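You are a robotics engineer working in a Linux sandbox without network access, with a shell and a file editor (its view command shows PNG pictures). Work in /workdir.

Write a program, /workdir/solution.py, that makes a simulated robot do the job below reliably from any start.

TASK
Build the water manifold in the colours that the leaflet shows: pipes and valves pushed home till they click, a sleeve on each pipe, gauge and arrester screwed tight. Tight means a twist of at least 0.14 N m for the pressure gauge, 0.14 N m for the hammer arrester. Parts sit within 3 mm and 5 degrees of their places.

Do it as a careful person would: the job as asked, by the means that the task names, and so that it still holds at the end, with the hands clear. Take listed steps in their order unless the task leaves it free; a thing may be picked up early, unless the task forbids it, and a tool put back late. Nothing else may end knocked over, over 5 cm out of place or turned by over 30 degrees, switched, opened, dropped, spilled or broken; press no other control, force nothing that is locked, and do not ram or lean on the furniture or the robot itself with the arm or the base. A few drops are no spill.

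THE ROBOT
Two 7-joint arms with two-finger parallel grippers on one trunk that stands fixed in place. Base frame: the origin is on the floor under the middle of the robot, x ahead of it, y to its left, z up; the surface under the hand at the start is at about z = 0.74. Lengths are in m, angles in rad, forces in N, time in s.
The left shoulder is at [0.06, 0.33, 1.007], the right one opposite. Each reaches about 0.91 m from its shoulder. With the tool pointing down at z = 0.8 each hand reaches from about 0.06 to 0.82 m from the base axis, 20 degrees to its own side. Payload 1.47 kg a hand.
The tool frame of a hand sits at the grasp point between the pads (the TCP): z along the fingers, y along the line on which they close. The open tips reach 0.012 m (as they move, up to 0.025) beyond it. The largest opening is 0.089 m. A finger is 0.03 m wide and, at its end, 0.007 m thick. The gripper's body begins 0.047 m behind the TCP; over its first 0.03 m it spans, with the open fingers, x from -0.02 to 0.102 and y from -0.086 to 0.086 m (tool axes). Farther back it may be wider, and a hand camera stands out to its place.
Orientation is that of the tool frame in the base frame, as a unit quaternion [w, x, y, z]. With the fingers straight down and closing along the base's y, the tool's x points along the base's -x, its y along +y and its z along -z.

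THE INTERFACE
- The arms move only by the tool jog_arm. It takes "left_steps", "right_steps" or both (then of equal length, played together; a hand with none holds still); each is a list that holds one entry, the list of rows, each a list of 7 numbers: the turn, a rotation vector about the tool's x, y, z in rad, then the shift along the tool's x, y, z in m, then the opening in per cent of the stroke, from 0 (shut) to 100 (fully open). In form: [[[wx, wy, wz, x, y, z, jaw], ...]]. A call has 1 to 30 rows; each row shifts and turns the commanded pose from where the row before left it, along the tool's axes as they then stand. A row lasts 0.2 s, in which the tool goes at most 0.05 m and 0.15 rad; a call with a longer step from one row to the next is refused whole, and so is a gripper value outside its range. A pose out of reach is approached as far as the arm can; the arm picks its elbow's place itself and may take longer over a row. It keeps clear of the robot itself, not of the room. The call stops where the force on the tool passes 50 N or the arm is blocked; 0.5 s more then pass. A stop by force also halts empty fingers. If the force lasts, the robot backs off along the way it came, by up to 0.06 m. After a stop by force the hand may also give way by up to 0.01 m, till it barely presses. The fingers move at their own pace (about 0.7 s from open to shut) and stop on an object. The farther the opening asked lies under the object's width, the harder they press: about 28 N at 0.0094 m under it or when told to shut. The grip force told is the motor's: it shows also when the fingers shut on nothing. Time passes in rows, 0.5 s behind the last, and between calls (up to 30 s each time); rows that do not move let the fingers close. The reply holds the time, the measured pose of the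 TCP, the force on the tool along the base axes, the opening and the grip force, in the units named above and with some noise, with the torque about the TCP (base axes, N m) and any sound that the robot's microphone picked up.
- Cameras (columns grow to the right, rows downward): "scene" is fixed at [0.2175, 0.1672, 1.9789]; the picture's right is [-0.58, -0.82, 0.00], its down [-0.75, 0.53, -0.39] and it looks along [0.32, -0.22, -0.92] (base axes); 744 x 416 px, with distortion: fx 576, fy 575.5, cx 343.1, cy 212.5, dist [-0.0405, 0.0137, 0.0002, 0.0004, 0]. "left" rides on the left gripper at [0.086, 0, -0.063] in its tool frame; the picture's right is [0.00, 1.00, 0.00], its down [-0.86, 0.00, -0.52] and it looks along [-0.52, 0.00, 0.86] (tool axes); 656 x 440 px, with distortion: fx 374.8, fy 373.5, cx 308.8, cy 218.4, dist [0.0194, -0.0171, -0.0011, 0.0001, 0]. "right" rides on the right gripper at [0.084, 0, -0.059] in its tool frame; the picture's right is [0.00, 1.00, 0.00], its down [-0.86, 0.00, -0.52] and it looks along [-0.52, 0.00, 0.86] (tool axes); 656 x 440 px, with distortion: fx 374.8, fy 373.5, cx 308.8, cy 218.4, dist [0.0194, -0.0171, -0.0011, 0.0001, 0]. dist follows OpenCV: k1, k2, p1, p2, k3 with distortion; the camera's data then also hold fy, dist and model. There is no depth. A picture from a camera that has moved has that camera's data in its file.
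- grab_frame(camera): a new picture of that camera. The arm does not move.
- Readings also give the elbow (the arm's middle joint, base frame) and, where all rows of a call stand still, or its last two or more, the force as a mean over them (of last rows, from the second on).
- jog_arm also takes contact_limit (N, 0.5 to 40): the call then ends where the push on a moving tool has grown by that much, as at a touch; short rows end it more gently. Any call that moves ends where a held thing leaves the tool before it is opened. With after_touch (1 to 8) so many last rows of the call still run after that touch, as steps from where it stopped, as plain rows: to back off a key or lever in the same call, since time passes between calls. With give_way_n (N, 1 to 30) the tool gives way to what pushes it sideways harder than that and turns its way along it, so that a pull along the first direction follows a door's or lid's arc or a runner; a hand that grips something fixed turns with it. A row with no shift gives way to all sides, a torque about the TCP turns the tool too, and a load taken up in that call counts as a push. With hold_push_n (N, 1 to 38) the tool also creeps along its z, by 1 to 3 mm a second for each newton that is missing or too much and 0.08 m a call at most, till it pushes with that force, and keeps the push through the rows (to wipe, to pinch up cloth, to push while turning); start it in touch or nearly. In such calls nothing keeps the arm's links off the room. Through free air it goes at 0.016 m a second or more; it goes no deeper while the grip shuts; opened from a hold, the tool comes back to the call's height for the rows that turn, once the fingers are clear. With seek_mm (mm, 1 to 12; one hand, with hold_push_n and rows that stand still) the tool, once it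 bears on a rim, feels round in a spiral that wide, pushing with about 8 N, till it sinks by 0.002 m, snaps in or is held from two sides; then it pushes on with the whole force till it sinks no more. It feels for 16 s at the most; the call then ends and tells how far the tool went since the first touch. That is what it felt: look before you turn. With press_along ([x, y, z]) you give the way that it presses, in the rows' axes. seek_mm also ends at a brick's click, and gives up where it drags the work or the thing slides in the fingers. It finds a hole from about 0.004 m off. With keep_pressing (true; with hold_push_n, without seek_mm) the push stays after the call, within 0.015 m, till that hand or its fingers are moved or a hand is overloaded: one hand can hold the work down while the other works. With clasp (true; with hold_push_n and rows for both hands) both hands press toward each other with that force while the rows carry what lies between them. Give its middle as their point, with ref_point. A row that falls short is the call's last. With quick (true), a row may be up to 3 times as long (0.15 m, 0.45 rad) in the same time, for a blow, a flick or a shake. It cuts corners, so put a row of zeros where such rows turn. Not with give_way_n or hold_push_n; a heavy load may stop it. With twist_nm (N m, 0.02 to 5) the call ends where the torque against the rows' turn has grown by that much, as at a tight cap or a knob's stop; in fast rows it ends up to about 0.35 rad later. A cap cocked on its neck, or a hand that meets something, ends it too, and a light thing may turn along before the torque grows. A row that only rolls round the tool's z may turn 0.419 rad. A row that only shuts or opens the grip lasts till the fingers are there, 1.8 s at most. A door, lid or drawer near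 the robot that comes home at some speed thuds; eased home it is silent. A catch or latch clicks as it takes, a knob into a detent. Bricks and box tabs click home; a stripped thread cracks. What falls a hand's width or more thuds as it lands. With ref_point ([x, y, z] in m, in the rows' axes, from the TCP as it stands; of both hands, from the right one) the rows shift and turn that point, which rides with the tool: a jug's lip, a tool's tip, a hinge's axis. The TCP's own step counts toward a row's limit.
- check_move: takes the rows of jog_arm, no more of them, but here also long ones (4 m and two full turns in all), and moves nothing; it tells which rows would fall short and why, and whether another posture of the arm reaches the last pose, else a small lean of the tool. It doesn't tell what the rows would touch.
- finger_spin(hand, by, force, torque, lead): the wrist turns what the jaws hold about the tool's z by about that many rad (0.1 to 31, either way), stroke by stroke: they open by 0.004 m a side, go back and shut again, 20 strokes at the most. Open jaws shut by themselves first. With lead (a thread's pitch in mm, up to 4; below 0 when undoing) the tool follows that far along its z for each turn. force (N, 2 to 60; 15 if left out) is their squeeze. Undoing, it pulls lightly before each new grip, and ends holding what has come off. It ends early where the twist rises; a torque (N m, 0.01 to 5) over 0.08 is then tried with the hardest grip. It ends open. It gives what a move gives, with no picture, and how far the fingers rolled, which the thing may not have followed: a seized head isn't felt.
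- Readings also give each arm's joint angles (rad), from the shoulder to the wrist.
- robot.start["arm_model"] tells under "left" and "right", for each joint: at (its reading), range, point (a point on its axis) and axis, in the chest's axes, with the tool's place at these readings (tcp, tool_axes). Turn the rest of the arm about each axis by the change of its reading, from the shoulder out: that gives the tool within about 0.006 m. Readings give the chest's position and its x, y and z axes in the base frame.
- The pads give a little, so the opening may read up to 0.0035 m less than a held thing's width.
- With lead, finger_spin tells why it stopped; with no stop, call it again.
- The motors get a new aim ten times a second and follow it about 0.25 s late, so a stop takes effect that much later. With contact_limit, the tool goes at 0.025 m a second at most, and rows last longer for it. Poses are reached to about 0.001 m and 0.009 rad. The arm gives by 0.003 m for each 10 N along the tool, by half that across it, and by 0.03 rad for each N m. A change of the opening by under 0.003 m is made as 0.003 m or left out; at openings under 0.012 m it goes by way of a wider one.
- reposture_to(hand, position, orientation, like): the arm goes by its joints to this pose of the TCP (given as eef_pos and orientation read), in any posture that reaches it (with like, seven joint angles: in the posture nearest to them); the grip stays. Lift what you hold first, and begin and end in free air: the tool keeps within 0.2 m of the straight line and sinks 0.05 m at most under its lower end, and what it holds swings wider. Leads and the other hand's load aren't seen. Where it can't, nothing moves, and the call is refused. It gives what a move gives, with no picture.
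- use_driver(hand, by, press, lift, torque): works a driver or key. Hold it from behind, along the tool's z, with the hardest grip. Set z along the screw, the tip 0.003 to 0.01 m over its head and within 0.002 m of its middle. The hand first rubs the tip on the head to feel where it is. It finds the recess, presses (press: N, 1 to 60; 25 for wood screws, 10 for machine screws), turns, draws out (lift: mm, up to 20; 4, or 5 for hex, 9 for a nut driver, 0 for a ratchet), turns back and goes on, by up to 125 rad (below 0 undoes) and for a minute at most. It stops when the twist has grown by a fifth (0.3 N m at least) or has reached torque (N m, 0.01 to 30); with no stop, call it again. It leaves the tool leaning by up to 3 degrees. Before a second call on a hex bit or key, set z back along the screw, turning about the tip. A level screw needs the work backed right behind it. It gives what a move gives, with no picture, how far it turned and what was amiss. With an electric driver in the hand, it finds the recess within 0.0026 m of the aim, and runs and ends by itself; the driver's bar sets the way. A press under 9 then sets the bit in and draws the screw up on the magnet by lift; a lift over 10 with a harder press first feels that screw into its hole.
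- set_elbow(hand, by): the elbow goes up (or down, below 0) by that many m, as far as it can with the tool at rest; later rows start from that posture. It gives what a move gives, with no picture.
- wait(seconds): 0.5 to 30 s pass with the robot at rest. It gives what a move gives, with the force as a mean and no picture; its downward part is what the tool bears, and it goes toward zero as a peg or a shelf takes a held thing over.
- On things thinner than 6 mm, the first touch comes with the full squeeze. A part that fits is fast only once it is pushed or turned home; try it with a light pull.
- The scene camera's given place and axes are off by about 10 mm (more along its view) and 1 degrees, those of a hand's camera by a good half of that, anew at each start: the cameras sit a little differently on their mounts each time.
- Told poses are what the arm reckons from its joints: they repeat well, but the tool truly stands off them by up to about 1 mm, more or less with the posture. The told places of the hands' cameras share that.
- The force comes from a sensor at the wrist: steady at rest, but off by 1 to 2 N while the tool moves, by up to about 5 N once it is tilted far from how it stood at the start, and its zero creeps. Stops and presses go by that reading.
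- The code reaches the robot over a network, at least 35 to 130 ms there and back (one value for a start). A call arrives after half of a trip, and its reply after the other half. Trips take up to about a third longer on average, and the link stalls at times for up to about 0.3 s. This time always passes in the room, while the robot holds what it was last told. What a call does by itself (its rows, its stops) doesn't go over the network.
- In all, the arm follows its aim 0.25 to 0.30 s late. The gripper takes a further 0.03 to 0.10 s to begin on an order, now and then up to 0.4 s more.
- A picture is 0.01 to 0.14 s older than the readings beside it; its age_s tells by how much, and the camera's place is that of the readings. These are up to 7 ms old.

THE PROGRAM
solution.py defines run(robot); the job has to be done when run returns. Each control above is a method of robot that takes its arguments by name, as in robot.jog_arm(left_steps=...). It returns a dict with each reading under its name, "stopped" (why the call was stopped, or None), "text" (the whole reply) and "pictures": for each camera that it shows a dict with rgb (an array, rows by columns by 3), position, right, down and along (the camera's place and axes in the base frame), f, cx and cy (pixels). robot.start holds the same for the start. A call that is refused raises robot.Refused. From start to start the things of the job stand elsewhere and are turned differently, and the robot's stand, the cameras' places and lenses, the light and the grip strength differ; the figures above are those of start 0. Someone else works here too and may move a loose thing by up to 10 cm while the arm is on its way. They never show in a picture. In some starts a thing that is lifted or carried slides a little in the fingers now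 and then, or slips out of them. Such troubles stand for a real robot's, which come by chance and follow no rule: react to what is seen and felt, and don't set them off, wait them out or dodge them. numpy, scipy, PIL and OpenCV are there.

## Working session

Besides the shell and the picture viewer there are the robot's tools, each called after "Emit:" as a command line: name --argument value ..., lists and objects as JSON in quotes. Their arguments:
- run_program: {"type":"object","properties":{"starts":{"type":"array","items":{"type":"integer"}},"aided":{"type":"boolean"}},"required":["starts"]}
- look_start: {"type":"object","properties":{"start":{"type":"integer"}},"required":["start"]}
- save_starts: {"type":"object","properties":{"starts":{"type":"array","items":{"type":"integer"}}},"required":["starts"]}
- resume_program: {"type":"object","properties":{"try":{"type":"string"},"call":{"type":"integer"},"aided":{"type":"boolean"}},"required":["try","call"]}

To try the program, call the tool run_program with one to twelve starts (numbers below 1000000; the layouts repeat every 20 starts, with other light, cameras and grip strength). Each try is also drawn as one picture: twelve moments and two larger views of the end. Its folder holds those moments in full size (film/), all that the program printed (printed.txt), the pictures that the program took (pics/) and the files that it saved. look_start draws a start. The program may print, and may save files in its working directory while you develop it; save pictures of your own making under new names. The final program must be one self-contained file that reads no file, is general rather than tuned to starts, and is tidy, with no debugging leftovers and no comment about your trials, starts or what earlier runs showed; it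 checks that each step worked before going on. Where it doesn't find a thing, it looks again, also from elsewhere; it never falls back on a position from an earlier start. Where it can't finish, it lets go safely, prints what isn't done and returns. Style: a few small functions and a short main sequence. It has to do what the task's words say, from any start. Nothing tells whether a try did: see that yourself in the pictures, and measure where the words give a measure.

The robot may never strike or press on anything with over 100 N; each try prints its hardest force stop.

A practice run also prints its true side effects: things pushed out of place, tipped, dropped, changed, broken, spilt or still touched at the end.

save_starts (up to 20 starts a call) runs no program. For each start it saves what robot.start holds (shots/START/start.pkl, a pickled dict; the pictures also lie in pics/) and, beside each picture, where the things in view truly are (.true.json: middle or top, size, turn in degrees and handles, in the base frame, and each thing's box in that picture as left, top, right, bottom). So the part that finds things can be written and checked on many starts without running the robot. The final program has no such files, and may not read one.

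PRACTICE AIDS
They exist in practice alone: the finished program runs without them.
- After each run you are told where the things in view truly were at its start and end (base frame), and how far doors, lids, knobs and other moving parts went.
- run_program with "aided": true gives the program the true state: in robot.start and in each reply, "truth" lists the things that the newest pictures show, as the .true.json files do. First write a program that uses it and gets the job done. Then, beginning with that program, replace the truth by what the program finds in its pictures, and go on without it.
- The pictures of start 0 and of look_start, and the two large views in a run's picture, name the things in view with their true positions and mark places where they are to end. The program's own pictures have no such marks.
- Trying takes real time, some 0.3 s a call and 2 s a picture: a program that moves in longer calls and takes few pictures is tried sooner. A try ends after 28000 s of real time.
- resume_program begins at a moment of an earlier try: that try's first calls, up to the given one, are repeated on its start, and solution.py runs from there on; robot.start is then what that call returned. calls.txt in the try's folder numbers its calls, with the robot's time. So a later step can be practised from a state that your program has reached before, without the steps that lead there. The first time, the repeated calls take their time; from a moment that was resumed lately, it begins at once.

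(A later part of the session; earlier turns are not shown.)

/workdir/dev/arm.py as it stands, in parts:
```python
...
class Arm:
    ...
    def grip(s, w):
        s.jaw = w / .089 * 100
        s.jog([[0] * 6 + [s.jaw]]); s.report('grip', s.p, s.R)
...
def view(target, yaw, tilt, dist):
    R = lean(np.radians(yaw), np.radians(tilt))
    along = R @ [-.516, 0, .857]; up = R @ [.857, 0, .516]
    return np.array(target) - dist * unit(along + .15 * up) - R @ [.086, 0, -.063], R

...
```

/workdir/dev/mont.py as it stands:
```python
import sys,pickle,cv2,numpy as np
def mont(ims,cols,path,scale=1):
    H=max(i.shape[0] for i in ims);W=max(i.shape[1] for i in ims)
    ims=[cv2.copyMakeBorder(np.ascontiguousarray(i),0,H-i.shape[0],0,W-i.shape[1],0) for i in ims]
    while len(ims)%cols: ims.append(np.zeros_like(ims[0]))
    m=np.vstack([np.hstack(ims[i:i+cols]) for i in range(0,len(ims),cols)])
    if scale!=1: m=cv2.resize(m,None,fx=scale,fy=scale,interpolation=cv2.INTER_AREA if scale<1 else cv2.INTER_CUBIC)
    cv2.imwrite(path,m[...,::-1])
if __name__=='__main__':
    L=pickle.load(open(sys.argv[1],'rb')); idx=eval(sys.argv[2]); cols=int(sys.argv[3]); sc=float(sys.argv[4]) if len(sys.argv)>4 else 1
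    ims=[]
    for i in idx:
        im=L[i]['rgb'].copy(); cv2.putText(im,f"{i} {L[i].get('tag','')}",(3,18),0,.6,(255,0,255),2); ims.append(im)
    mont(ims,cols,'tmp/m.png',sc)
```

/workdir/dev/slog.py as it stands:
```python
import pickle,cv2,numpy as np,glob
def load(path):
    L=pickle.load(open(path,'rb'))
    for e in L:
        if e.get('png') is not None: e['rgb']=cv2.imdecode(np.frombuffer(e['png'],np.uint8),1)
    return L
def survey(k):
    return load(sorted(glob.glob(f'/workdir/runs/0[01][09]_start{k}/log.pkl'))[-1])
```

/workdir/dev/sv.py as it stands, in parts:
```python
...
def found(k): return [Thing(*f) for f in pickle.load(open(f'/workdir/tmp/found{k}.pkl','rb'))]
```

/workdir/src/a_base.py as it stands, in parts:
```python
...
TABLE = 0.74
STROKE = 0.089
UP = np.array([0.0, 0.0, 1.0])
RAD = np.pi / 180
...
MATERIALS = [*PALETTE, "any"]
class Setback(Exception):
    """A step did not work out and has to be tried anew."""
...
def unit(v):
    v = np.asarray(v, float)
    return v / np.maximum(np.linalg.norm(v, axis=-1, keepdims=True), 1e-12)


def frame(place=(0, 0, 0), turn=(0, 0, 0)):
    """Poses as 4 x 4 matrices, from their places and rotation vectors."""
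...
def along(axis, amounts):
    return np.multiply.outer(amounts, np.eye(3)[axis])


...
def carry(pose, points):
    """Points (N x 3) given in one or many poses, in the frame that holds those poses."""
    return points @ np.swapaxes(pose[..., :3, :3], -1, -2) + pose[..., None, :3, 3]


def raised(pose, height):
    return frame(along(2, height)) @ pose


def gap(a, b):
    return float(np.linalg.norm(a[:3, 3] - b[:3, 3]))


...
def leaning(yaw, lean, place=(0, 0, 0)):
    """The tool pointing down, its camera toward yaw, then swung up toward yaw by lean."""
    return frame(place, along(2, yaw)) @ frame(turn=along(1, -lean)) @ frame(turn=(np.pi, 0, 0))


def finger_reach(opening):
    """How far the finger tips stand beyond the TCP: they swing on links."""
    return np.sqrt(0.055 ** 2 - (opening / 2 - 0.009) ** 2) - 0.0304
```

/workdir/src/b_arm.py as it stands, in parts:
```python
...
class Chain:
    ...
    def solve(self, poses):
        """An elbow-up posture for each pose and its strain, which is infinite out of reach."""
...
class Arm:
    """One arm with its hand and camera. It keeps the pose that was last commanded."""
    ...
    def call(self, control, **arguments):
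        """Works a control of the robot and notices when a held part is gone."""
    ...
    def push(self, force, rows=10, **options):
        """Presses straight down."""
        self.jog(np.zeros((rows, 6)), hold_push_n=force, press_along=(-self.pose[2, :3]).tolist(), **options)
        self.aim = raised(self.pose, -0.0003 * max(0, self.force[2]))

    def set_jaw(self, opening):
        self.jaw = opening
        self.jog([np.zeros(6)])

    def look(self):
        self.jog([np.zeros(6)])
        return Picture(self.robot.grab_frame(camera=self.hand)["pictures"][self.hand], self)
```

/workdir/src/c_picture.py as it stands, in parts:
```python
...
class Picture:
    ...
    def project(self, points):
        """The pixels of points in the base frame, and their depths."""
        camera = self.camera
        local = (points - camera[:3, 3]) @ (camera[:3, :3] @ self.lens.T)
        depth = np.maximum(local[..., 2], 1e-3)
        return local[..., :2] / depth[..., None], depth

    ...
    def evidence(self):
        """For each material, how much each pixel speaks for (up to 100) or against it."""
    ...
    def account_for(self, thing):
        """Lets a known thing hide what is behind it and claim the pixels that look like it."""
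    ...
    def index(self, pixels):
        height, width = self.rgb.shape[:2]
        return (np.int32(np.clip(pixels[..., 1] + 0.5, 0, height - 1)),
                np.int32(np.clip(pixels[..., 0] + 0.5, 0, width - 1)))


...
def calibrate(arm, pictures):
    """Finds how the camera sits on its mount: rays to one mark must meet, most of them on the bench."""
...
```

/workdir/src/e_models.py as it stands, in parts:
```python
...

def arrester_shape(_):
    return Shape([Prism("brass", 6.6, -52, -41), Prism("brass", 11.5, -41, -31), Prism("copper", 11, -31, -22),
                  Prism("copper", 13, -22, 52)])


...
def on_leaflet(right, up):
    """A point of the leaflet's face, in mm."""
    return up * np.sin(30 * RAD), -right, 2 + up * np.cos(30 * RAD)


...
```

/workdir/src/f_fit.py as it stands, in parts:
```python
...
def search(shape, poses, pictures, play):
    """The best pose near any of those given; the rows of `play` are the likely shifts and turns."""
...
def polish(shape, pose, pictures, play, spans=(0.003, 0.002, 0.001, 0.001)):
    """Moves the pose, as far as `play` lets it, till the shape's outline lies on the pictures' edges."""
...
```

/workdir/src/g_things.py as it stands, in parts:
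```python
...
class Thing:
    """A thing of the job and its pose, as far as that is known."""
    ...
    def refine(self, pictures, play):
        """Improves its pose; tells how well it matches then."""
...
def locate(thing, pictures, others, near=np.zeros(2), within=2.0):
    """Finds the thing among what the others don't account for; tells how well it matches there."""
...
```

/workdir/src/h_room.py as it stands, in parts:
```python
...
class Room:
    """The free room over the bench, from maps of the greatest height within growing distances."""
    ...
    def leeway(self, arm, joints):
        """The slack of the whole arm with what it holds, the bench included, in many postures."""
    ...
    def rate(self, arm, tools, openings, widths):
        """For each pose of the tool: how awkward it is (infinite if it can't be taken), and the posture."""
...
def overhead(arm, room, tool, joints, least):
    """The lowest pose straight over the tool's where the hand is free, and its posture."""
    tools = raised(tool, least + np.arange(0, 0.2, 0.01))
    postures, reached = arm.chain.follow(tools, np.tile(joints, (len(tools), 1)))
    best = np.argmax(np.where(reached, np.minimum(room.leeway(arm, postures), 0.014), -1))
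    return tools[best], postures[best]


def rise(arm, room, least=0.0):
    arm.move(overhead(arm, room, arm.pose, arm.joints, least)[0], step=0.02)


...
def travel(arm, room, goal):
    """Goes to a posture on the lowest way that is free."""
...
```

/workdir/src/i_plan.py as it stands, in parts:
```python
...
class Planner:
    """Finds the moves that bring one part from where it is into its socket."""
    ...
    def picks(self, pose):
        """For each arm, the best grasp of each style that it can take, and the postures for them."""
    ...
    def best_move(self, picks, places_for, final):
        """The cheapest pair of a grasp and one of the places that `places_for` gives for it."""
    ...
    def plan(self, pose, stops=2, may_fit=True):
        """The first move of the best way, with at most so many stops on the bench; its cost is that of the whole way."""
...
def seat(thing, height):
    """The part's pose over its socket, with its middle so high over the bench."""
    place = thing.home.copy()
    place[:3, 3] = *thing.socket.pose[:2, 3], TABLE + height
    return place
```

```bash
cd /workdir && cat > src/j_skills.py <<'E'


# ---------------------------------------------------------------- handling one part

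def look_around(arm, things):
    """A new picture in which the things and what the hand holds are accounted for."""
    picture = arm.look()
    if arm.held:
        arm.held.pose = picture.tool @ np.linalg.inv(arm.grip)
    for thing in things:
        picture.account_for(thing)
    return picture


def confirm(arm, thing, others):
    """Looks whether a loose part is where it is thought to be, and improves its pose."""
    picture, before = look_around(arm, others), thing.pose
    if thing.refine([picture], SLIDING * 0.7) < 0.2:
        thing.pose = None
        raise Setback("it is not where it was")
    if thing.kind != "valve":
        thing.pose[:3, :3] = frame(turn=np.cross(before[:3, 2], thing.pose[:3, 2]))[:3, :3] @ before[:3, :3]
    return np.abs(carry(thing.pose, thing.shape.corners) - carry(before, thing.shape.corners)).max()


def measure_grip(arm, others):
    """Looks how the part sits in the fingers: it may have slid or swung between the pads."""
    picture, thing = look_around(arm, others), arm.held
    x, y, z = picture.tool[:3, :3].T
    lever = thing.pose[:3, 3] - carry(picture.tool, along(2, [0.016]))[0]
    play = np.array([[*0.002 * x, 0, 0, 0], [*0.0005 * y, 0, 0, 0], [*0.002 * z, 0, 0, 0],
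                     [*0.04 * np.cross(y, lever), *0.04 * y], [0, 0, 0, *0.1 * (thing.kind == "valve") * thing.pose[:3, 2]],
                     np.zeros(6)])
    expected = thing.pose
    thing.pose = polish(thing.shape, expected, [picture], play)
    near, match = thing.pose, thing.match([picture])
    thing.pose = polish(thing.shape, search(thing.shape, expected[None], [picture], 2.5 * play), [picture], play)
    if thing.match([picture]) < match + 0.06:
        thing.pose = near
    arm.grip = np.linalg.inv(thing.pose) @ picture.tool
    if thing.match([picture]) < 0.1:
        raise Setback("it sits badly in the fingers")
    return picture


def take(thing, move, others):
    arm, room = move.arm, Room([*others, thing])
    arm.set_jaw(STROKE)
    travel(arm, room, overhead(arm, room, thing.pose @ move.grip, move.pick, 0.05)[1])
    if confirm(arm, thing, others) > 0.007:
        raise Setback("it has been moved")
    tool, arm.jaw = thing.pose @ move.grip, move.opening
    arm.move(raised(tool, arm.aim[2, 3] - tool[2, 3]), settle=3)
    if not arm.move(tool, step=0.005, contact_limit=4):
        raise Setback("the fingers met something")
    arm.set_jaw(0)
    if not move.width - 0.005 < arm.opening < move.width + 0.003:
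        arm.set_jaw(move.opening)
        thing.pose = None
        raise Setback("the fingers did not close on it")
    arm.held, arm.grip = thing, np.linalg.inv(thing.pose) @ arm.pose
    rise(arm, Room(others), 0.02)


def let_go(arm, things):
    thing = arm.held
    thing.pose, arm.held = arm.pose @ np.linalg.inv(arm.grip), None
    arm.set_jaw(min(STROKE, arm.opening + RELEASE))
    arm.move(overhead(arm, Room(things), arm.pose, arm.joints, 0.05)[0], step=0.012)


def set_down(arm, place, posture, others):
    """Puts the held part on the bench, and looks whether it stays so."""
    thing, room = arm.held, Room(others)
    travel(arm, room, overhead(arm, room, place @ arm.grip, posture, 0.015)[1])
    measure_grip(arm, others)
    arm.move(raised(place @ arm.grip, arm.aim[2, 3] - (place @ arm.grip)[2, 3]))
    arm.move(raised(place @ arm.grip, 0.006), step=0.005, contact_limit=3)
    if not arm.stopped:
        arm.move(raised(place @ arm.grip, -0.006), step=0.0012, contact_limit=2.5)
    let_go(arm, [*others, thing])
    thing.pose = raised(thing.pose, TABLE - carry(thing.pose, thing.shape.corners)[:, 2].min())
    arm.set_jaw(STROKE)
    confirm(arm, thing, others)


def sight_socket(arm, posture, room, others):
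    """Looks at the held part and, past it, at its socket."""
    thing = arm.held
    tool = seat(thing, FITS[thing.kind][0]) @ arm.grip
    aside = frame(-0.03 * unit(tool[:3, 0] * (1, 1, 0))) @ tool
    travel(arm, room, overhead(arm, room, aside, posture, 0.015)[1])
    picture = measure_grip(arm, others)
    thing.socket.pose = polish(thing.socket.shape, thing.socket.pose, [picture], np.diag([0.002, 0.002, 0, 0, 0, 0]))


def insert(arm, move, others):
    """Lowers the held part into its socket as far as it goes freely."""
    thing, room = arm.held, Room(others)
    mouth, bottom, _ = FITS[thing.kind]
    thing.home[:3, :3] = move.place[:3, :3]
    for _ in range(3):
        sight_socket(arm, move.put, room, others)
        tool = seat(thing, mouth) @ arm.grip
        travel(arm, room, overhead(arm, room, tool, move.put, 0.012)[1])
        arm.told = ""
        arm.move(raised(tool, 0.008), step=0.01, settle=1)
        goal = raised(tool, bottom - mouth - 0.002 * (thing.kind != "sleeve"))
        arm.move(goal, step=0.003, contact_limit=4)
        if arm.pose[2, 3] > tool[2, 3] - 0.0028:
            arm.push(8, rows=3, seek_mm=3)
            arm.aim = arm.pose
            arm.move(raised(arm.pose, min(0, goal[2, 3] - arm.pose[2, 3])), step=0.003, contact_limit=4)
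        if arm.pose[2, 3] < tool[2, 3] - 0.0028:
            return
        rise(arm, room, 0.015)
    raise Setback("it does not go into its socket")


def press_on_top(arm, thing):
    """Presses a part home with the shut finger tips."""
    arm.set_jaw(0)
    tool = arm.aim.copy()
    edge = tool[:3, :3] @ (-0.015 * np.sign(tool[2, 0]) * (abs(tool[2, 0]) > 0.05), 0, finger_reach(0))
    tool[:3, 3] = thing.pose[:3, 3] + thing.shape.corners[:, 2].max() * UP - edge
    above = arm.aim
    arm.move(raised(tool, above[2, 3] - tool[2, 3]))
    arm.move(raised(tool, -0.025), step=0.004, contact_limit=6)
    arm.push(38, rows=15)
    arm.move(raised(arm.aim, above[2, 3] - arm.aim[2, 3]))


def screw_tight(arm):
    thing, arm.held = arm.held, None
    arm.told = ""
    for _ in range(5):
        arm.call("finger_spin", hand=arm.hand, by=31, lead=1.41, torque=0.22)
        if "rose to the torque" in arm.told:
            break
    arm.aim, arm.jaw, arm.held = arm.pose, arm.opening, thing
    return "rose to the torque" in arm.told


def fit(move, others):
    arm, thing = move.arm, move.arm.held
    insert(arm, move, others)
    done = screw_tight(arm) if thing.kind in SCREWED else True
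    if thing.kind in ("pipe", "valve") and "snap" not in arm.told:
        arm.push(30)
    let_go(arm, [*others, thing])
    thing.pose = seat(thing, FITS[thing.kind][2])
    for _ in range(2):
        if thing.kind in ("pipe", "valve") and "snap" not in arm.told:
            press_on_top(arm, thing)
    arm.set_jaw(STROKE)
    confirm(arm, thing, others)
    thing.pose, thing.fitted = seat(thing, FITS[thing.kind][2]), done
E
cat > src/k_job.py <<'E'


# ---------------------------------------------------------------- the job

# Views of the left half of the bench: the point looked at (x, y), the tool's yaw and lean (degrees).
VIEWS = np.array([(0.45, 0.38, 0, 25), (0.76, 0.38, 0, 38), (0.74, 0.10, -25, 45), (0.48, 0.08, -70, 31),
                  (0.52, 0.22, 40, 3), (0.66, 0.28, 20, 60)])
# Where the leaflet's picture of the finished manifold shows each sleeve (mm to the right and up).
SLEEVE_SPOTS = {"red": ((-19.5, 62), (-4.3, 58.8), (11, 56)), "blue": ((-27.3, 48.8), (-11.7, 46), (3.7, 43))}
SLEEVE_COLOURS = ("white", "yellow", "green", "orange", "red", "blue")


def viewing(target, yaw, lean, distance):
    """The tool's pose from which its camera sees the target a little above the picture's middle."""
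    return leaning(yaw, lean, target) @ frame(-np.array([0.086, 0, -0.063]) - distance * unit([-0.39, 0, 0.92]))


class Job:
    def __init__(self, robot):
        self.arms = [Arm(robot, hand) for hand in ("left", "right")]
        self.board, self.leaflet, self.rack = self.things = [Thing(kind) for kind in ("board", "leaflet", "rack")]
        self.things, self.parts, self.surveys = list(self.things), [], 0

    def others(self, thing):
        return [other for other in self.things if other is not thing and other.pose is not None]

    def park(self, but=None):
        for arm in self.arms:
            if arm is not but and np.abs(arm.joints - arm.rest).max() > 0.05:
                travel(arm, Room(self.others(arm.held)), arm.rest)

    def photograph(self):
        """Pictures of the whole bench; each round takes them from somewhat other places."""
        pictures, room = [], Room(self.others(None))
        for arm in self.arms:
            self.park(but=arm)
            arm.set_jaw(STROKE)
            views = VIEWS + min(self.surveys, 1) * DICE.uniform(-1, 1, VIEWS.shape) * (0.04, 0.05, 25, 8)
            x, y, yaw, lean = (views * (1, arm.side, arm.side * RAD, RAD)).T
            postures, strain = arm.chain.solve(viewing(np.column_stack([x, y, 0 * x + TABLE]), yaw, lean, 0.42))
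            own = []
            for posture in postures[np.isfinite(strain) & (room.leeway(arm, postures) > 0.015)]:
                travel(arm, room, posture)
                own.append(arm.look())
            if arm.bench_colour is None:
                calibrate(arm, own)
            pictures += own
        self.surveys += 1
        return pictures

    def survey(self, pictures):
        """Checks every thing that isn't fitted against the pictures, and seeks those that are missing."""
        loose = [thing for thing in self.things if not thing.fitted]
        for thing in loose:
            if thing.pose is not None and thing.match(pictures) < 0:
                thing.pose = None
        for thing in loose:
            if thing.pose is None and locate(thing, pictures, self.others(thing)) < 0.1:
                thing.pose = None

    def read_leaflet(self):
        """The colours of the sleeves on each bar, from the inlet end on."""
        target = carry(self.leaflet.pose, np.array([on_leaflet(0, 50)]) / 1000)[0]
        yaw, lean, distance = (grid.ravel() for grid in np.meshgrid(np.arange(-30, 31, 15) * RAD, (55 * RAD, 65 * RAD), (0.22, 0.26, 0.3)))
        tools = np.array([viewing(target, *view) for view in zip(yaw, lean, distance)])
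        room, views = Room(self.others(None)), []
        for arm in self.arms:
            costs, postures = room.rate(arm, tools, STROKE, STROKE)
            costs += 10 * distance + np.where(room.leeway(arm, postures) > 0.02, 0, np.inf)
            views += [(cost, arm, posture) for cost, posture in zip(costs, postures) if np.isfinite(cost)]
        votes = 0
        for _, arm, posture in sorted(views, key=lambda view: view[0])[:6]:
            self.park(but=arm)
            travel(arm, room, posture)
            votes += sleeve_votes(arm.look(), self.leaflet)
            if np.sort(votes)[..., -1].min() > 30 > np.sort(votes)[..., -2].max():
                break
        return dict(zip(SLEEVE_SPOTS, np.array(SLEEVE_COLOURS)[votes.argmax(-1)].tolist()))

    def list_parts(self, sleeves):
        """The parts in the leaflet's order, each with its socket and the part that has to be there before it."""
        def part(kind, colour, socket, needs=None):
            thing = Thing(kind, colour)
            thing.home, thing.socket, thing.needs = self.board.pose.copy(), socket, needs
            return thing

        def on_board(kind, colour, y):
            return Thing(kind, colour if kind == "port" else None, self.board.pose @ frame((BARS[colour] / 1000, y / 1000, 0)))

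        gauge = part("gauge", None, on_board("thread", "blue", THREAD))
        arrester = part("arrester", None, on_board("thread", "red", THREAD), gauge)
        pipes = [part("pipe", colour, on_board("port", colour, y)) for colour in BARS for y in PORTS]
        stubs = [Thing("pipe", pipe.colour, seat(pipe, FITS["pipe"][2])) for pipe in pipes]
        rings = [part("sleeve", *facts) for facts in zip(sleeves["red"] + sleeves["blue"], stubs, pipes)]
        valves = [part("valve", stub.colour, stub, ring) for stub, ring in zip(stubs, rings)]
        self.parts = [gauge, arrester, *pipes, *rings, *valves]
        self.things += [*pipes, gauge, arrester, *valves, *sorted(rings, key=lambda ring: ring.colour == "white")]

    def share_out(self):
        """Gives parts that are alike to their sockets in the order from left to right."""
        for sort in {(part.kind, part.colour) for part in self.parts}:
            alike = [part for part in self.parts if (part.kind, part.colour) == sort and part.pose is not None]
            poses = sorted((part.pose for part in alike), key=lambda pose: pose[1, 3])
            for part, pose in zip(sorted(alike, key=lambda part: part.socket.pose[1, 3]), poses):
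                part.pose = pose

    def planner(self, part, whim=0.0):
        return Planner(self.arms, part, Room(self.others(part)), whim)

    def hemmed_in_later(self, part):
        """Whether the parts that are fitted before it will make it much harder to take."""
        earlier = [Thing(other.kind, other.colour, seat(other, FITS[other.kind][2])) for other in self.parts[:self.parts.index(part)]]
        now, later = (min(options.cost.min(initial=np.inf) for _, options, _ in Planner(self.arms, part, Room(things)).picks(part.pose))
                      for things in (self.others(part), self.others(part) + earlier))
        return later > now + 0.7

    def next_move(self, part, whim, may_fit):
        """The next move for the part, or else one that takes a neighbour out of its way."""
        near = sorted((other for other in self.parts if other.pose is not None and not other.fitted and gap(other.pose, part.pose) < 0.13),
                      key=lambda other: gap(other.pose, part.pose))
        for thing in near:
            move = self.planner(thing, whim).plan(thing.pose, may_fit=may_fit and thing is part)
            if np.isfinite(move.cost):
                return thing, move
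        part.pose = None
        raise Setback("no hand can take it")

    def carry_out(self, thing, move):
        others = self.others(thing)
        self.park(but=move.arm)
        take(thing, move, others)
        if move.final:
            fit(move, others)
        else:
            set_down(move.arm, move.place, move.put, others)

    def recover(self):
        """Gets the hands empty and free after a setback."""
        for arm in self.arms:
            rise(arm, Room(self.others(arm.held)))
            if arm.held:
                thing = arm.held
                planner = self.planner(thing)
                options = Grasps(arm.grip[None], *np.array([[arm.opening], [arm.opening], [0], [0]]))
                move = min((planner.best_move([(arm, options, arm.joints[None])], partial(places_for, spot), False)
                            for spot in planner.room.spots(arm.pose[1, 3]) for places_for in (planner.stood_at, planner.laid_at)), key=lambda move: move.cost)
                set_down(arm, move.place, move.put, self.others(thing))

    def work_on(self, part, may_fit=True):
        """Fits a part, or only moves it to a free spot, and tries again after setbacks."""
        setbacks = 0
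        for _ in range(12):
            try:
                self.recover()
                if part.pose is None:
                    self.survey(self.photograph())
                    continue
                thing, move = self.next_move(part, 0.3 * setbacks, may_fit)
                self.carry_out(thing, move)
                if part.fitted or (thing is part and not may_fit):
                    return
            except Setback as setback:
                setbacks += 1
                print(f"{part}: {setback}")


def sleeve_votes(picture, leaflet):
    """How much each spot of a sleeve on the leaflet looks like each colour."""
    pose = polish(leaflet.shape, leaflet.pose, [picture], SLIDING * 0.5)
    points = np.array([[on_leaflet(right + dx, up + dy) for dx in (-1, 0, 1) for dy in (-0.6, 0, 0.6)]
                       for spots in SLEEVE_SPOTS.values() for right, up in spots]) / 1000
    v, u = picture.index(picture.project(carry(pose, points))[0])
    votes = picture.evidence[[MATERIALS.index(colour) for colour in SLEEVE_COLOURS]][:, v, u].mean(-1)
    return votes.T.reshape(2, 3, -1)


def run(robot):
    job = Job(robot)
    job.park()
    pictures = job.photograph()
    job.survey(pictures)
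    job.list_parts(job.read_leaflet())
    job.survey(pictures)
    job.share_out()
    for part in job.parts:
        if part.pose is not None and job.hemmed_in_later(part):
            job.work_on(part, may_fit=False)
    for part in job.parts:
        if part.needs is None or part.needs.fitted:
            job.work_on(part)
    job.park()
    missing = [str(part) for part in job.parts if not part.fitted]
    print("Not fitted: " + ", ".join(missing) if missing else "The manifold is built.")
E
cat > dev/fake.py <<'E'
from sv import *
import sys
class Bot:
    class Refused(Exception): pass
    def __init__(s,k): s.start=pickle.load(open(f'/workdir/shots/{k}/start.pkl','rb')); s.start.setdefault('stopped',None); s.start.setdefault('text','')
def job_for(k):
    job=Job(Bot(k)); F=found(k)
    for t,f in zip(job.things,F): t.pose=f.pose
    job.list_parts({'red':['white','yellow','green'],'blue':['white','green','orange']})
    F=F[3:]
    for t in job.things[3:]:
        f=next(f for f in F if (f.kind,f.colour)==(t.kind,t.colour)); F.remove(f); t.pose=f.pose
    job.share_out(); return job
def lean_of(T): return np.degrees(np.arctan2(T[2,0],-T[2,2]))
def say(job,t,m):
    a,b=t.pose@m.grip,m.place@m.grip
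    return f"{t.kind[0]}{m.arm.hand[0].upper()}{'F' if m.final else 'S' if m.place[2,2]>.9 or m.place[2,2]<-.9 else 'L'}({lean_of(a):.0f},{lean_of(b):.0f}){m.cost:.1f}"
def sim(k):
    job=job_for(k); out=[]; t0=time.time()
    def work(p,may_fit=True):
        for _ in range(5):
            try: t,m=job.next_move(p,0,may_fit)
            except Setback: out.append(f'**FAIL {p}**'); return
            out.append(('' if t is p else '+')+say(job,t,m)); t.pose=m.place
            if m.final: t.home[:3,:3]=m.place[:3,:3]; t.pose=seat(t,FITS[t.kind][2]); t.fitted=True
            if p.fitted or (t is p and not may_fit): return
        out.append('**LOOP**')
    for p in job.parts:
        if p.pose is not None and job.hemmed_in_later(p): work(p,False)
    out.append('|')
    for p in job.parts: work(p)
    print(k,f'{time.time()-t0:.0f}s',*out,flush=True)
if __name__=='__main__':
    for k in eval(sys.argv[1]): sim(k)
E
cd dev; OMP_NUM_THREADS=1 timeout 500 python3 fake.py "[0]"
```

```text
0 32s | gLS(10,10)1.3 gRF(0,0)0.0 aLS(-30,60)3.9 aRF(0,0)0.0 pLF(10,10)0.5 pRF(10,10)0.4 pRF(0,0)0.1 pLF(0,0)0.1 pRF(0,0)0.1 pRF(0,0)0.1 sRF(0,0)0.7 sRF(10,10)1.4 sRF(0,0)0.6 sLF(10,10)0.9 sLF(0,0)0.8 sLF(20,20)1.4 vRL(10,10)4.5 vLS(45,-45)2.5 vRF(0,0)0.4 vRS(-30,60)2.8 vRF(0,0)0.6 vRS(-30,60)2.7 vRF(0,0)0.8 vLS(60,-30)2.3 vRF(0,0)0.3 vRS(-30,60)2.7 vRF(0,0)0.6 vRS(45,-45)2.9 vRF(0,0)0.7
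```

```bash
cd /workdir/dev; (OMP_NUM_THREADS=1 python3 fake.py "range(1,10)" > ../tmp/d0.txt 2>&1 & OMP_NUM_THREADS=1 python3 fake.py "range(10,20)" > ../tmp/d1.txt 2>&1; wait); cat ../tmp/d0.txt ../tmp/d1.txt
```

```text
1 33s | gRF(0,0)0.1 aLS(30,-60)2.2 aRF(0,0)0.0 pLF(10,10)0.4 pLF(10,10)0.7 pRF(20,20)0.6 pLF(0,0)0.1 pLF(0,0)0.1 pLF(10,10)0.1 sLF(10,10)0.9 sRF(0,0)0.6 sLF(20,20)1.2 sLF(0,0)0.6 sLF(20,20)1.3 sRF(0,0)0.6 vLS(45,-45)2.6 vRF(10,10)0.4 vRL(0,-0)3.7 vRS(-30,60)2.5 vRF(0,0)0.6 vRS(-30,60)2.5 vRF(0,0)0.6 vRL(-30,-30)7.3 vLS(45,-45)2.2 vRF(0,0)0.3 vLS(-30,60)2.5 vLF(0,0)0.6 vRF(-10,-10)0.8
2 45s | gRL(-30,60)3.5 gRS(-30,60)1.8 gRF(0,0)0.0 aLL(-10,-10)3.2 aRS(-30,60)1.9 aRF(0,0)0.0 pLF(0,0)0.3 pLF(10,10)0.5 pLF(20,20)0.5 pLF(0,0)0.1 pLF(0,0)0.1 pLF(0,0)0.1 sRF(10,10)1.4 sLF(10,10)0.8 sLF(10,10)1.0 sLF(0,0)0.6 sLF(-10,-10)0.8 sLF(0,0)0.8 vLS(-30,60)2.4 vRF(-10,-10)0.5 vRS(-30,60)2.7 vRF(-10,-10)0.8 vRL(45,45)4.3 vRS(-30,60)2.5 vRF(0,0)0.6 vRS(-30,60)2.5 vLF(-10,-10)0.4 vRL(-30,-30)3.8 vLS(45,-45)2.3 vRF(0,0)0.5 vRS(30,-60)3.8 vLF(0,0)0.6
3 38s sRS(10,10)1.7 | gLS(10,10)1.4 gRF(0,0)0.0 +sLS(0,0)1.6 +sLS(20,20)2.0 **FAIL arrester** pLF(0,0)0.3 pLF(10,10)0.5 pLF(20,20)0.5 pLF(0,0)0.1 pLF(0,0)0.1 pLF(0,0)0.0 sLF(0,0)0.7 sRF(0,0)0.6 sRF(10,10)1.0 sLF(0,0)0.6 sLF(0,0)0.6 sRF(0,0)0.6 vRL(-0,0)3.6 vRS(45,-45)2.3 vLF(-10,-10)0.5 vRS(-30,60)3.0 vRF(-10,-10)0.8 vRS(30,-60)3.4 vRF(0,0)0.6 vLS(-30,60)2.4 vLF(0,0)0.3 vRL(-10,-10)3.6 vRS(45,-45)2.3 vRF(0,0)0.5 vRS(-30,60)2.6 vLF(0,0)0.5
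4 35s sLS(20,20)2.0 | gRF(0,0)0.1 aLS(45,-45)2.0 aRF(0,0)0.0 pLF(0,0)0.3 pLF(10,10)0.5 pLF(20,20)0.5 pLF(0,0)0.1 pLF(0,0)0.1 pLF(0,0)0.0 sLF(0,0)0.6 sLF(10,10)0.8 sLF(20,20)1.1 sLF(0,0)0.7 sLF(0,0)0.6 sLF(0,0)0.7 **FAIL red valve** vRL(0,-0)3.6 vRS(-30,60)2.3 vRF(-10,-10)0.4 vRS(45,-45)2.9 vRF(0,0)0.7 vRL(-10,-10)3.5 vRS(45,-45)2.2 vLF(0,0)0.3 vLS(45,-45)2.7 vRF(0,0)0.5 vRS(-30,60)2.4 vLF(0,0)0.5
5 29s sLS(10,10)1.9 | gLL(-30,60)3.5 gRS(-30,60)1.8 gRF(0,0)0.0 aLS(-30,60)2.9 aRF(0,0)0.5 pLF(0,0)0.2 pLF(0,0)0.2 pLF(10,10)0.2 pLF(0,0)0.1 pLF(0,0)0.1 pLF(0,0)0.0 sLF(10,10)0.8 sRF(20,20)1.2 sRF(10,10)0.8 sLF(0,0)0.6 sRF(0,0)0.6 sRF(0,0)0.8 vLL(10,10)6.0 vRS(-30,60)3.1 vLF(0,0)0.9 vLS(45,-45)2.6 vLF(0,0)0.5 vRS(-30,60)2.6 vRF(-10,-10)0.8 vLS(-30,60)2.5 vRF(-10,-10)0.4 vRS(-30,60)2.6 vLF(0,0)0.5 vRS(-30,60)2.5 vLF(0,0)0.6
6 39s | gLF(0,0)0.7 +pLS(-10,-10)1.4 +pLS(0,0)1.3 +sLS(-10,-10)1.8 +pLS(-10,-10)1.5 +pLS(0,0)1.3 **LOOP** pLF(0,0)0.0 pLF(0,0)0.1 pRF(0,0)0.1 pLF(0,0)0.0 pLF(0,0)0.1 pLF(0,0)0.0 sLF(0,0)0.7 sLF(0,0)0.7 sRF(0,0)0.6 sLF(0,0)0.8 sRF(-10,-10)1.0 sLF(0,0)0.7 vRL(20,20)4.2 vLS(45,-45)2.8 vLF(0,0)0.3 vLL(-10,-10)4.0 vLS(45,-45)2.6 vLF(10,10)0.7 vRS(-30,60)2.7 vLF(10,10)0.7 vRS(-30,60)2.2 vRF(0,0)0.3 vRS(-30,60)2.6 vLF(0,0)0.6 vRL(-10,-10)3.6 vRS(45,-45)2.4 vLF(0,0)0.6
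7 82s | gLS(0,0)1.3 gRF(0,0)0.0 +pLS(10,10)1.5 +pLS(0,0)1.5 +sRS(10,10)1.9 **FAIL arrester** pLF(10,10)0.5 pLF(10,10)0.4 pLF(20,20)0.5 pLF(0,0)0.0 pLF(0,0)0.0 pLF(0,0)0.1 sLF(-10,-10)1.0 sLF(10,10)0.8 sRF(10,10)0.8 sLF(0,0)0.6 sLF(0,0)0.6 sLF(0,0)0.7 vRL(10,10)3.7 vLS(-30,60)2.4 vLF(-10,-10)0.6 vRL(0,-0)4.0 vLS(-30,60)2.8 vRF(-20,-20)1.0 vRL(0,-0)4.1 vLS(-30,60)2.9 vRF(-20,-20)1.0 vLL(-30,-30)4.5 vRS(-30,60)2.2 vLF(0,0)0.3 **FAIL blue valve** vRS(45,-45)2.2 vLF(-10,-10)0.4
8 23s sLS(10,10)1.7 | gLF(0,0)0.1 aLS(30,-60)2.4 aRF(0,0)0.0 pLF(0,0)0.2 pLF(-10,-10)0.3 pLF(10,10)0.2 pLF(0,0)0.1 pLF(0,0)0.1 pLF(0,0)0.0 sLF(10,10)0.9 sLF(0,0)0.6 sLF(20,20)1.3 sLF(-30,-30)1.6 sLF(10,10)0.8 sLF(0,0)0.7 vRS(-30,60)2.8 vLF(0,0)0.9 vRS(-30,60)2.7 vLF(-10,-10)0.7 vRS(-30,60)2.7 vRF(-10,-10)0.8 vLS(45,-45)2.5 vRF(10,10)0.4 vRS(-30,60)2.4 vLF(0,0)0.5 vRS(-30,60)2.4 vLF(0,0)0.6
9 22s vRL(30,30)4.3 | gLF(0,0)0.3 aLS(-30,60)4.8 aRF(0,0)0.1 pLF(0,0)0.2 pLF(0,0)0.3 pLF(10,10)0.2 pLF(0,0)0.1 pLF(0,0)0.1 pLF(0,0)0.0 sLF(0,0)0.6 sLF(0,0)0.7 sLF(0,0)0.7 sLF(45,45)3.3 sLF(0,0)0.6 sRF(0,0)1.0 vRS(-30,60)2.7 vLF(0,0)0.9 vLS(45,-45)2.3 vLF(0,0)0.5 vRS(45,-45)2.5 vLF(-10,-10)0.7 vRS(45,-45)2.4 vLF(0,0)0.4 vRS(-30,60)2.4 vLF(0,0)0.5 vRS(-30,60)2.4 vLF(0,0)0.6
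10 41s sLS(10,10)4.5 | gLS(10,10)1.5 gRF(0,0)0.0 aLL(-30,-30)5.4 aRS(-30,60)1.9 aRF(0,0)0.0 pLF(0,0)0.3 pLF(10,10)0.5 pRF(10,10)0.2 pLF(0,0)0.1 pLF(0,0)0.1 pLF(0,0)0.1 sLF(0,0)0.7 sLF(10,10)0.8 sLF(10,10)1.0 sLF(0,0)0.6 sLF(0,0)0.6 sRF(0,0)0.6 vRL(10,10)3.8 vLS(45,-45)2.5 vRF(10,10)0.4 vRS(-30,60)3.2 vLF(10,10)0.7 vRS(-30,60)3.2 vRF(0,0)0.7 vLS(-30,60)2.3 vRF(0,0)0.3 vRL(0,-0)3.8 vLS(-30,60)2.6 vRF(-10,-10)0.6 vRL(-20,-20)3.9 vRS(45,-45)2.4 vLF(0,0)0.5
11 31s | gLF(0,0)0.1 aLL(20,20)3.9 aRS(-30,60)2.3 aRF(0,0)0.1 pLF(0,0)0.2 pLF(0,0)0.3 pLF(10,10)0.2 pLF(0,0)0.1 pLF(0,0)0.1 pLF(0,0)0.0 sLF(10,10)0.8 sLF(0,0)0.7 sLF(10,10)0.8 sLF(30,30)1.7 sLF(0,0)0.6 sRF(0,0)0.9 **FAIL red valve** vRS(45,-45)2.5 vRF(-10,-10)0.5 vRS(-30,60)2.6 vRF(-10,-10)0.8 vLS(45,-45)2.4 vLF(0,0)0.3 vRS(-30,60)2.4 vLF(0,0)0.6 vRS(-30,60)2.5 vRF(0,0)0.6
12 27s | gLS(45,-45)2.7 gRF(0,0)0.0 aLL(20,20)3.3 aRS(-30,60)1.9 aRF(0,0)0.1 pLF(0,0)0.2 pLF(0,0)0.2 pLF(10,10)0.2 pLF(0,0)0.1 pLF(0,0)0.2 pLF(0,0)0.0 sLF(10,10)0.8 sLF(0,0)0.7 sLF(0,0)0.7 sLF(0,0)0.6 sLF(0,0)0.6 sRF(0,0)0.6 vRS(-30,60)3.1 vLF(0,0)0.9 vRS(-30,60)2.5 vLF(0,0)0.5 vLS(45,-45)3.0 vRF(10,10)0.6 vLS(-30,60)2.5 vRF(-10,-10)0.4 vRS(-30,60)2.6 vLF(0,0)0.5 vRS(45,-45)2.5 vLF(0,0)0.5
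13 34s vRL(20,20)5.6 | gLS(10,10)1.5 gLF(0,0)0.1 aRS(60,-30)3.0 aRF(0,0)0.0 pLF(0,0)0.3 pLF(0,0)0.4 pLF(10,10)0.2 pLF(0,0)0.1 pLF(0,0)0.1 pLF(0,0)0.0 sLF(0,0)0.7 sLF(0,0)0.7 sLF(10,10)0.8 sRF(0,0)1.0 sLF(0,0)0.6 sRF(0,0)0.6 vRS(60,-30)3.7 vLF(0,0)0.4 vRL(-0,-0)4.0 vLS(45,-45)2.8 vRF(10,10)0.7 vRS(-30,60)2.8 vRF(10,10)0.8 vRS(-30,60)2.2 vRF(0,0)0.3 vRS(-30,60)3.0 vLF(0,0)0.6 vLS(60,-30)2.5 vRF(0,0)0.5
14 40s | gRF(0,0)0.2 aLL(-10,-10)5.7 aRS(45,-45)2.2 aRF(0,0)0.1 pLF(-10,-10)0.3 pLF(0,0)0.3 pLF(10,10)0.2 pLF(0,0)0.1 pLF(0,0)0.1 pLF(0,0)0.0 sLF(10,10)0.8 sLF(0,0)1.5 sLF(10,10)0.9 sLF(0,0)0.6 sLF(0,0)0.6 sLF(10,10)0.8 vLS(-30,60)2.4 vLF(0,0)0.4 vRL(-10,-10)4.0 vLS(-30,60)2.6 vLF(0,0)0.7 vRS(-30,60)2.6 vRF(-10,-10)0.8 vRS(-30,60)2.4 vRF(-10,-10)0.4 vRL(-0,-0)3.7 vRS(-30,60)2.4 vLF(0,0)0.5 vRS(45,-45)2.9 vLF(0,0)0.6
15 32s | gLF(0,0)0.1 aLL(-0,-0)4.5 aRS(-30,60)3.2 aRF(0,0)0.0 pLF(-10,-10)0.3 pLF(0,0)0.3 pLF(0,0)0.1 pLF(-20,-20)0.6 pLF(-10,-10)0.4 pLF(-10,-10)0.2 sLF(20,20)1.4 sLF(10,10)1.1 sLF(0,0)0.7 sLF(0,0)0.6 sLF(0,0)0.9 sLF(0,0)0.6 vLS(-30,60)2.3 vLF(0,0)0.4 vRS(-30,60)2.7 vLF(0,0)0.5 vRL(-0,-0)3.8 vRS(-30,60)2.6 vRF(-10,-10)0.7 **FAIL blue valve** vRL(-30,-30)4.1 vLS(45,-45)2.1 vLF(0,0)0.3 **FAIL blue valve**
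16 23s | gRF(0,0)0.1 aLS(45,-45)2.4 aRF(0,0)0.0 pLF(0,0)0.2 pLF(0,0)0.4 pLF(10,10)0.2 pLF(0,0)0.1 pLF(0,0)0.1 pLF(0,0)0.0 sRF(10,10)0.8 sLF(0,0)0.7 sRF(0,0)0.8 sLF(0,0)0.6 sLF(20,20)1.1 sRF(0,0)0.6 vRS(-30,60)2.5 vLF(0,0)0.3 vRS(-30,60)3.0 vRF(-10,-10)0.8 vRS(-30,60)2.7 vRF(-10,-10)0.9 vRS(-30,60)2.5 vRF(0,0)0.3 vLS(-30,60)2.9 vRF(0,0)0.6 vRS(-30,60)2.7 vRF(0,0)0.6
17 39s | gLS(20,20)1.5 gLF(0,0)0.0 aLL(0,0)3.2 aLS(45,-45)1.9 aRF(0,0)0.0 pLF(0,0)0.2 pLF(0,0)0.3 pLF(10,10)0.2 pLF(0,0)0.1 pLF(0,0)0.2 pLF(0,0)0.0 sLF(10,10)0.8 sLF(0,0)0.6 sLS(-30,-30)2.2 sLF(0,0)0.7 sLF(0,0)0.6 sLF(20,20)1.1 sRF(0,0)0.6 vRS(45,-45)2.2 vLF(0,0)0.3 vRS(45,-45)2.5 vLF(0,0)0.5 vRL(-0,-0)3.9 vRS(-30,60)2.6 vLF(-10,-10)0.7 vLS(45,-50)2.8 vRF(-10,-10)0.4 vRL(0,-0)3.6 vRS(-30,60)2.4 vLF(0,0)0.5 vRS(-30,60)2.6 vRF(0,0)0.6
18 36s | gRF(0,0)1.0 aLL(0,0)3.1 aLS(45,-45)1.9 aRF(0,0)0.0 pLF(0,0)0.2 pLF(10,10)0.4 pRF(10,10)0.2 pLF(0,0)0.1 pLF(0,0)0.1 pLF(0,0)0.0 sLF(0,0)0.7 sLF(10,10)1.0 sLF(10,10)0.9 sLF(20,20)1.2 sLF(0,0)0.6 sLF(0,0)0.6 vRL(-10,-10)3.7 vRS(45,-45)2.3 vLF(-10,-10)0.5 vRL(-0,0)4.1 vLS(45,-45)2.8 vLF(-10,-10)0.7 vRS(45,-45)2.5 vRF(0,0)0.5 vRS(-30,60)2.1 vRF(0,0)0.3 vRS(-30,60)2.4 vRF(0,0)0.6 vRS(-30,60)2.5 vRF(0,0)0.6
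19 39s | gLS(-20,32)1.6 gRF(0,0)0.0 aLL(0,0)3.2 aRS(-30,60)1.9 aRF(0,0)0.0 pLF(10,10)0.4 pRF(20,20)0.7 pRF(10,10)0.2 pLF(0,0)0.1 pLF(0,0)0.1 pRF(0,0)0.1 sRF(0,0)0.7 sLF(10,10)0.8 sLF(20,20)1.1 sLF(0,0)0.6 sLF(-10,-10)0.9 sRF(20,20)1.3 vRL(0,0)4.2 vRS(45,-45)2.3 vRF(-10,-10)0.4 vRL(0,-0)3.9 vLS(45,-45)2.6 vRF(0,0)0.5 vRS(60,-30)2.7 vRF(0,0)0.7 vRS(-30,60)2.2 vRF(0,0)0.3 vRL(-0,0)6.6 vRS(45,-45)2.3 vRF(0,0)0.5 vRS(-30,60)2.6 vRF(0,0)0.6
```

```bash
cd /workdir; wc -l src/*.py dev/*.py; cat dev/build.py
```

```text
   84 src/a_base.py
  136 src/b_arm.py
  117 src/c_picture.py
   99 src/d_shape.py
   96 src/e_models.py
   88 src/f_fit.py
  106 src/g_things.py
  118 src/h_room.py
  131 src/i_plan.py
  157 src/j_skills.py
  193 src/k_job.py
   78 dev/arm.py
   35 dev/base.py
    4 dev/build.py
   56 dev/cal.py
   22 dev/cstat.py
   16 dev/det.py
   22 dev/dims.py
   34 dev/fake.py
   54 dev/kin.py
    1 dev/model0.py
   14 dev/mont.py
   13 dev/orth.py
    8 dev/slog.py
   46 dev/sv.py
   26 dev/t_survey.py
    8 dev/x.py
 1762 total
import sys,glob
src=''.join(open(f).read() for f in sorted(glob.glob('/workdir/src/*.py')))
for t in sys.argv[1:]: src+='\n'+open(f'/workdir/dev/{t}.py').read()
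open('/workdir/solution.py','w').write(src)
```

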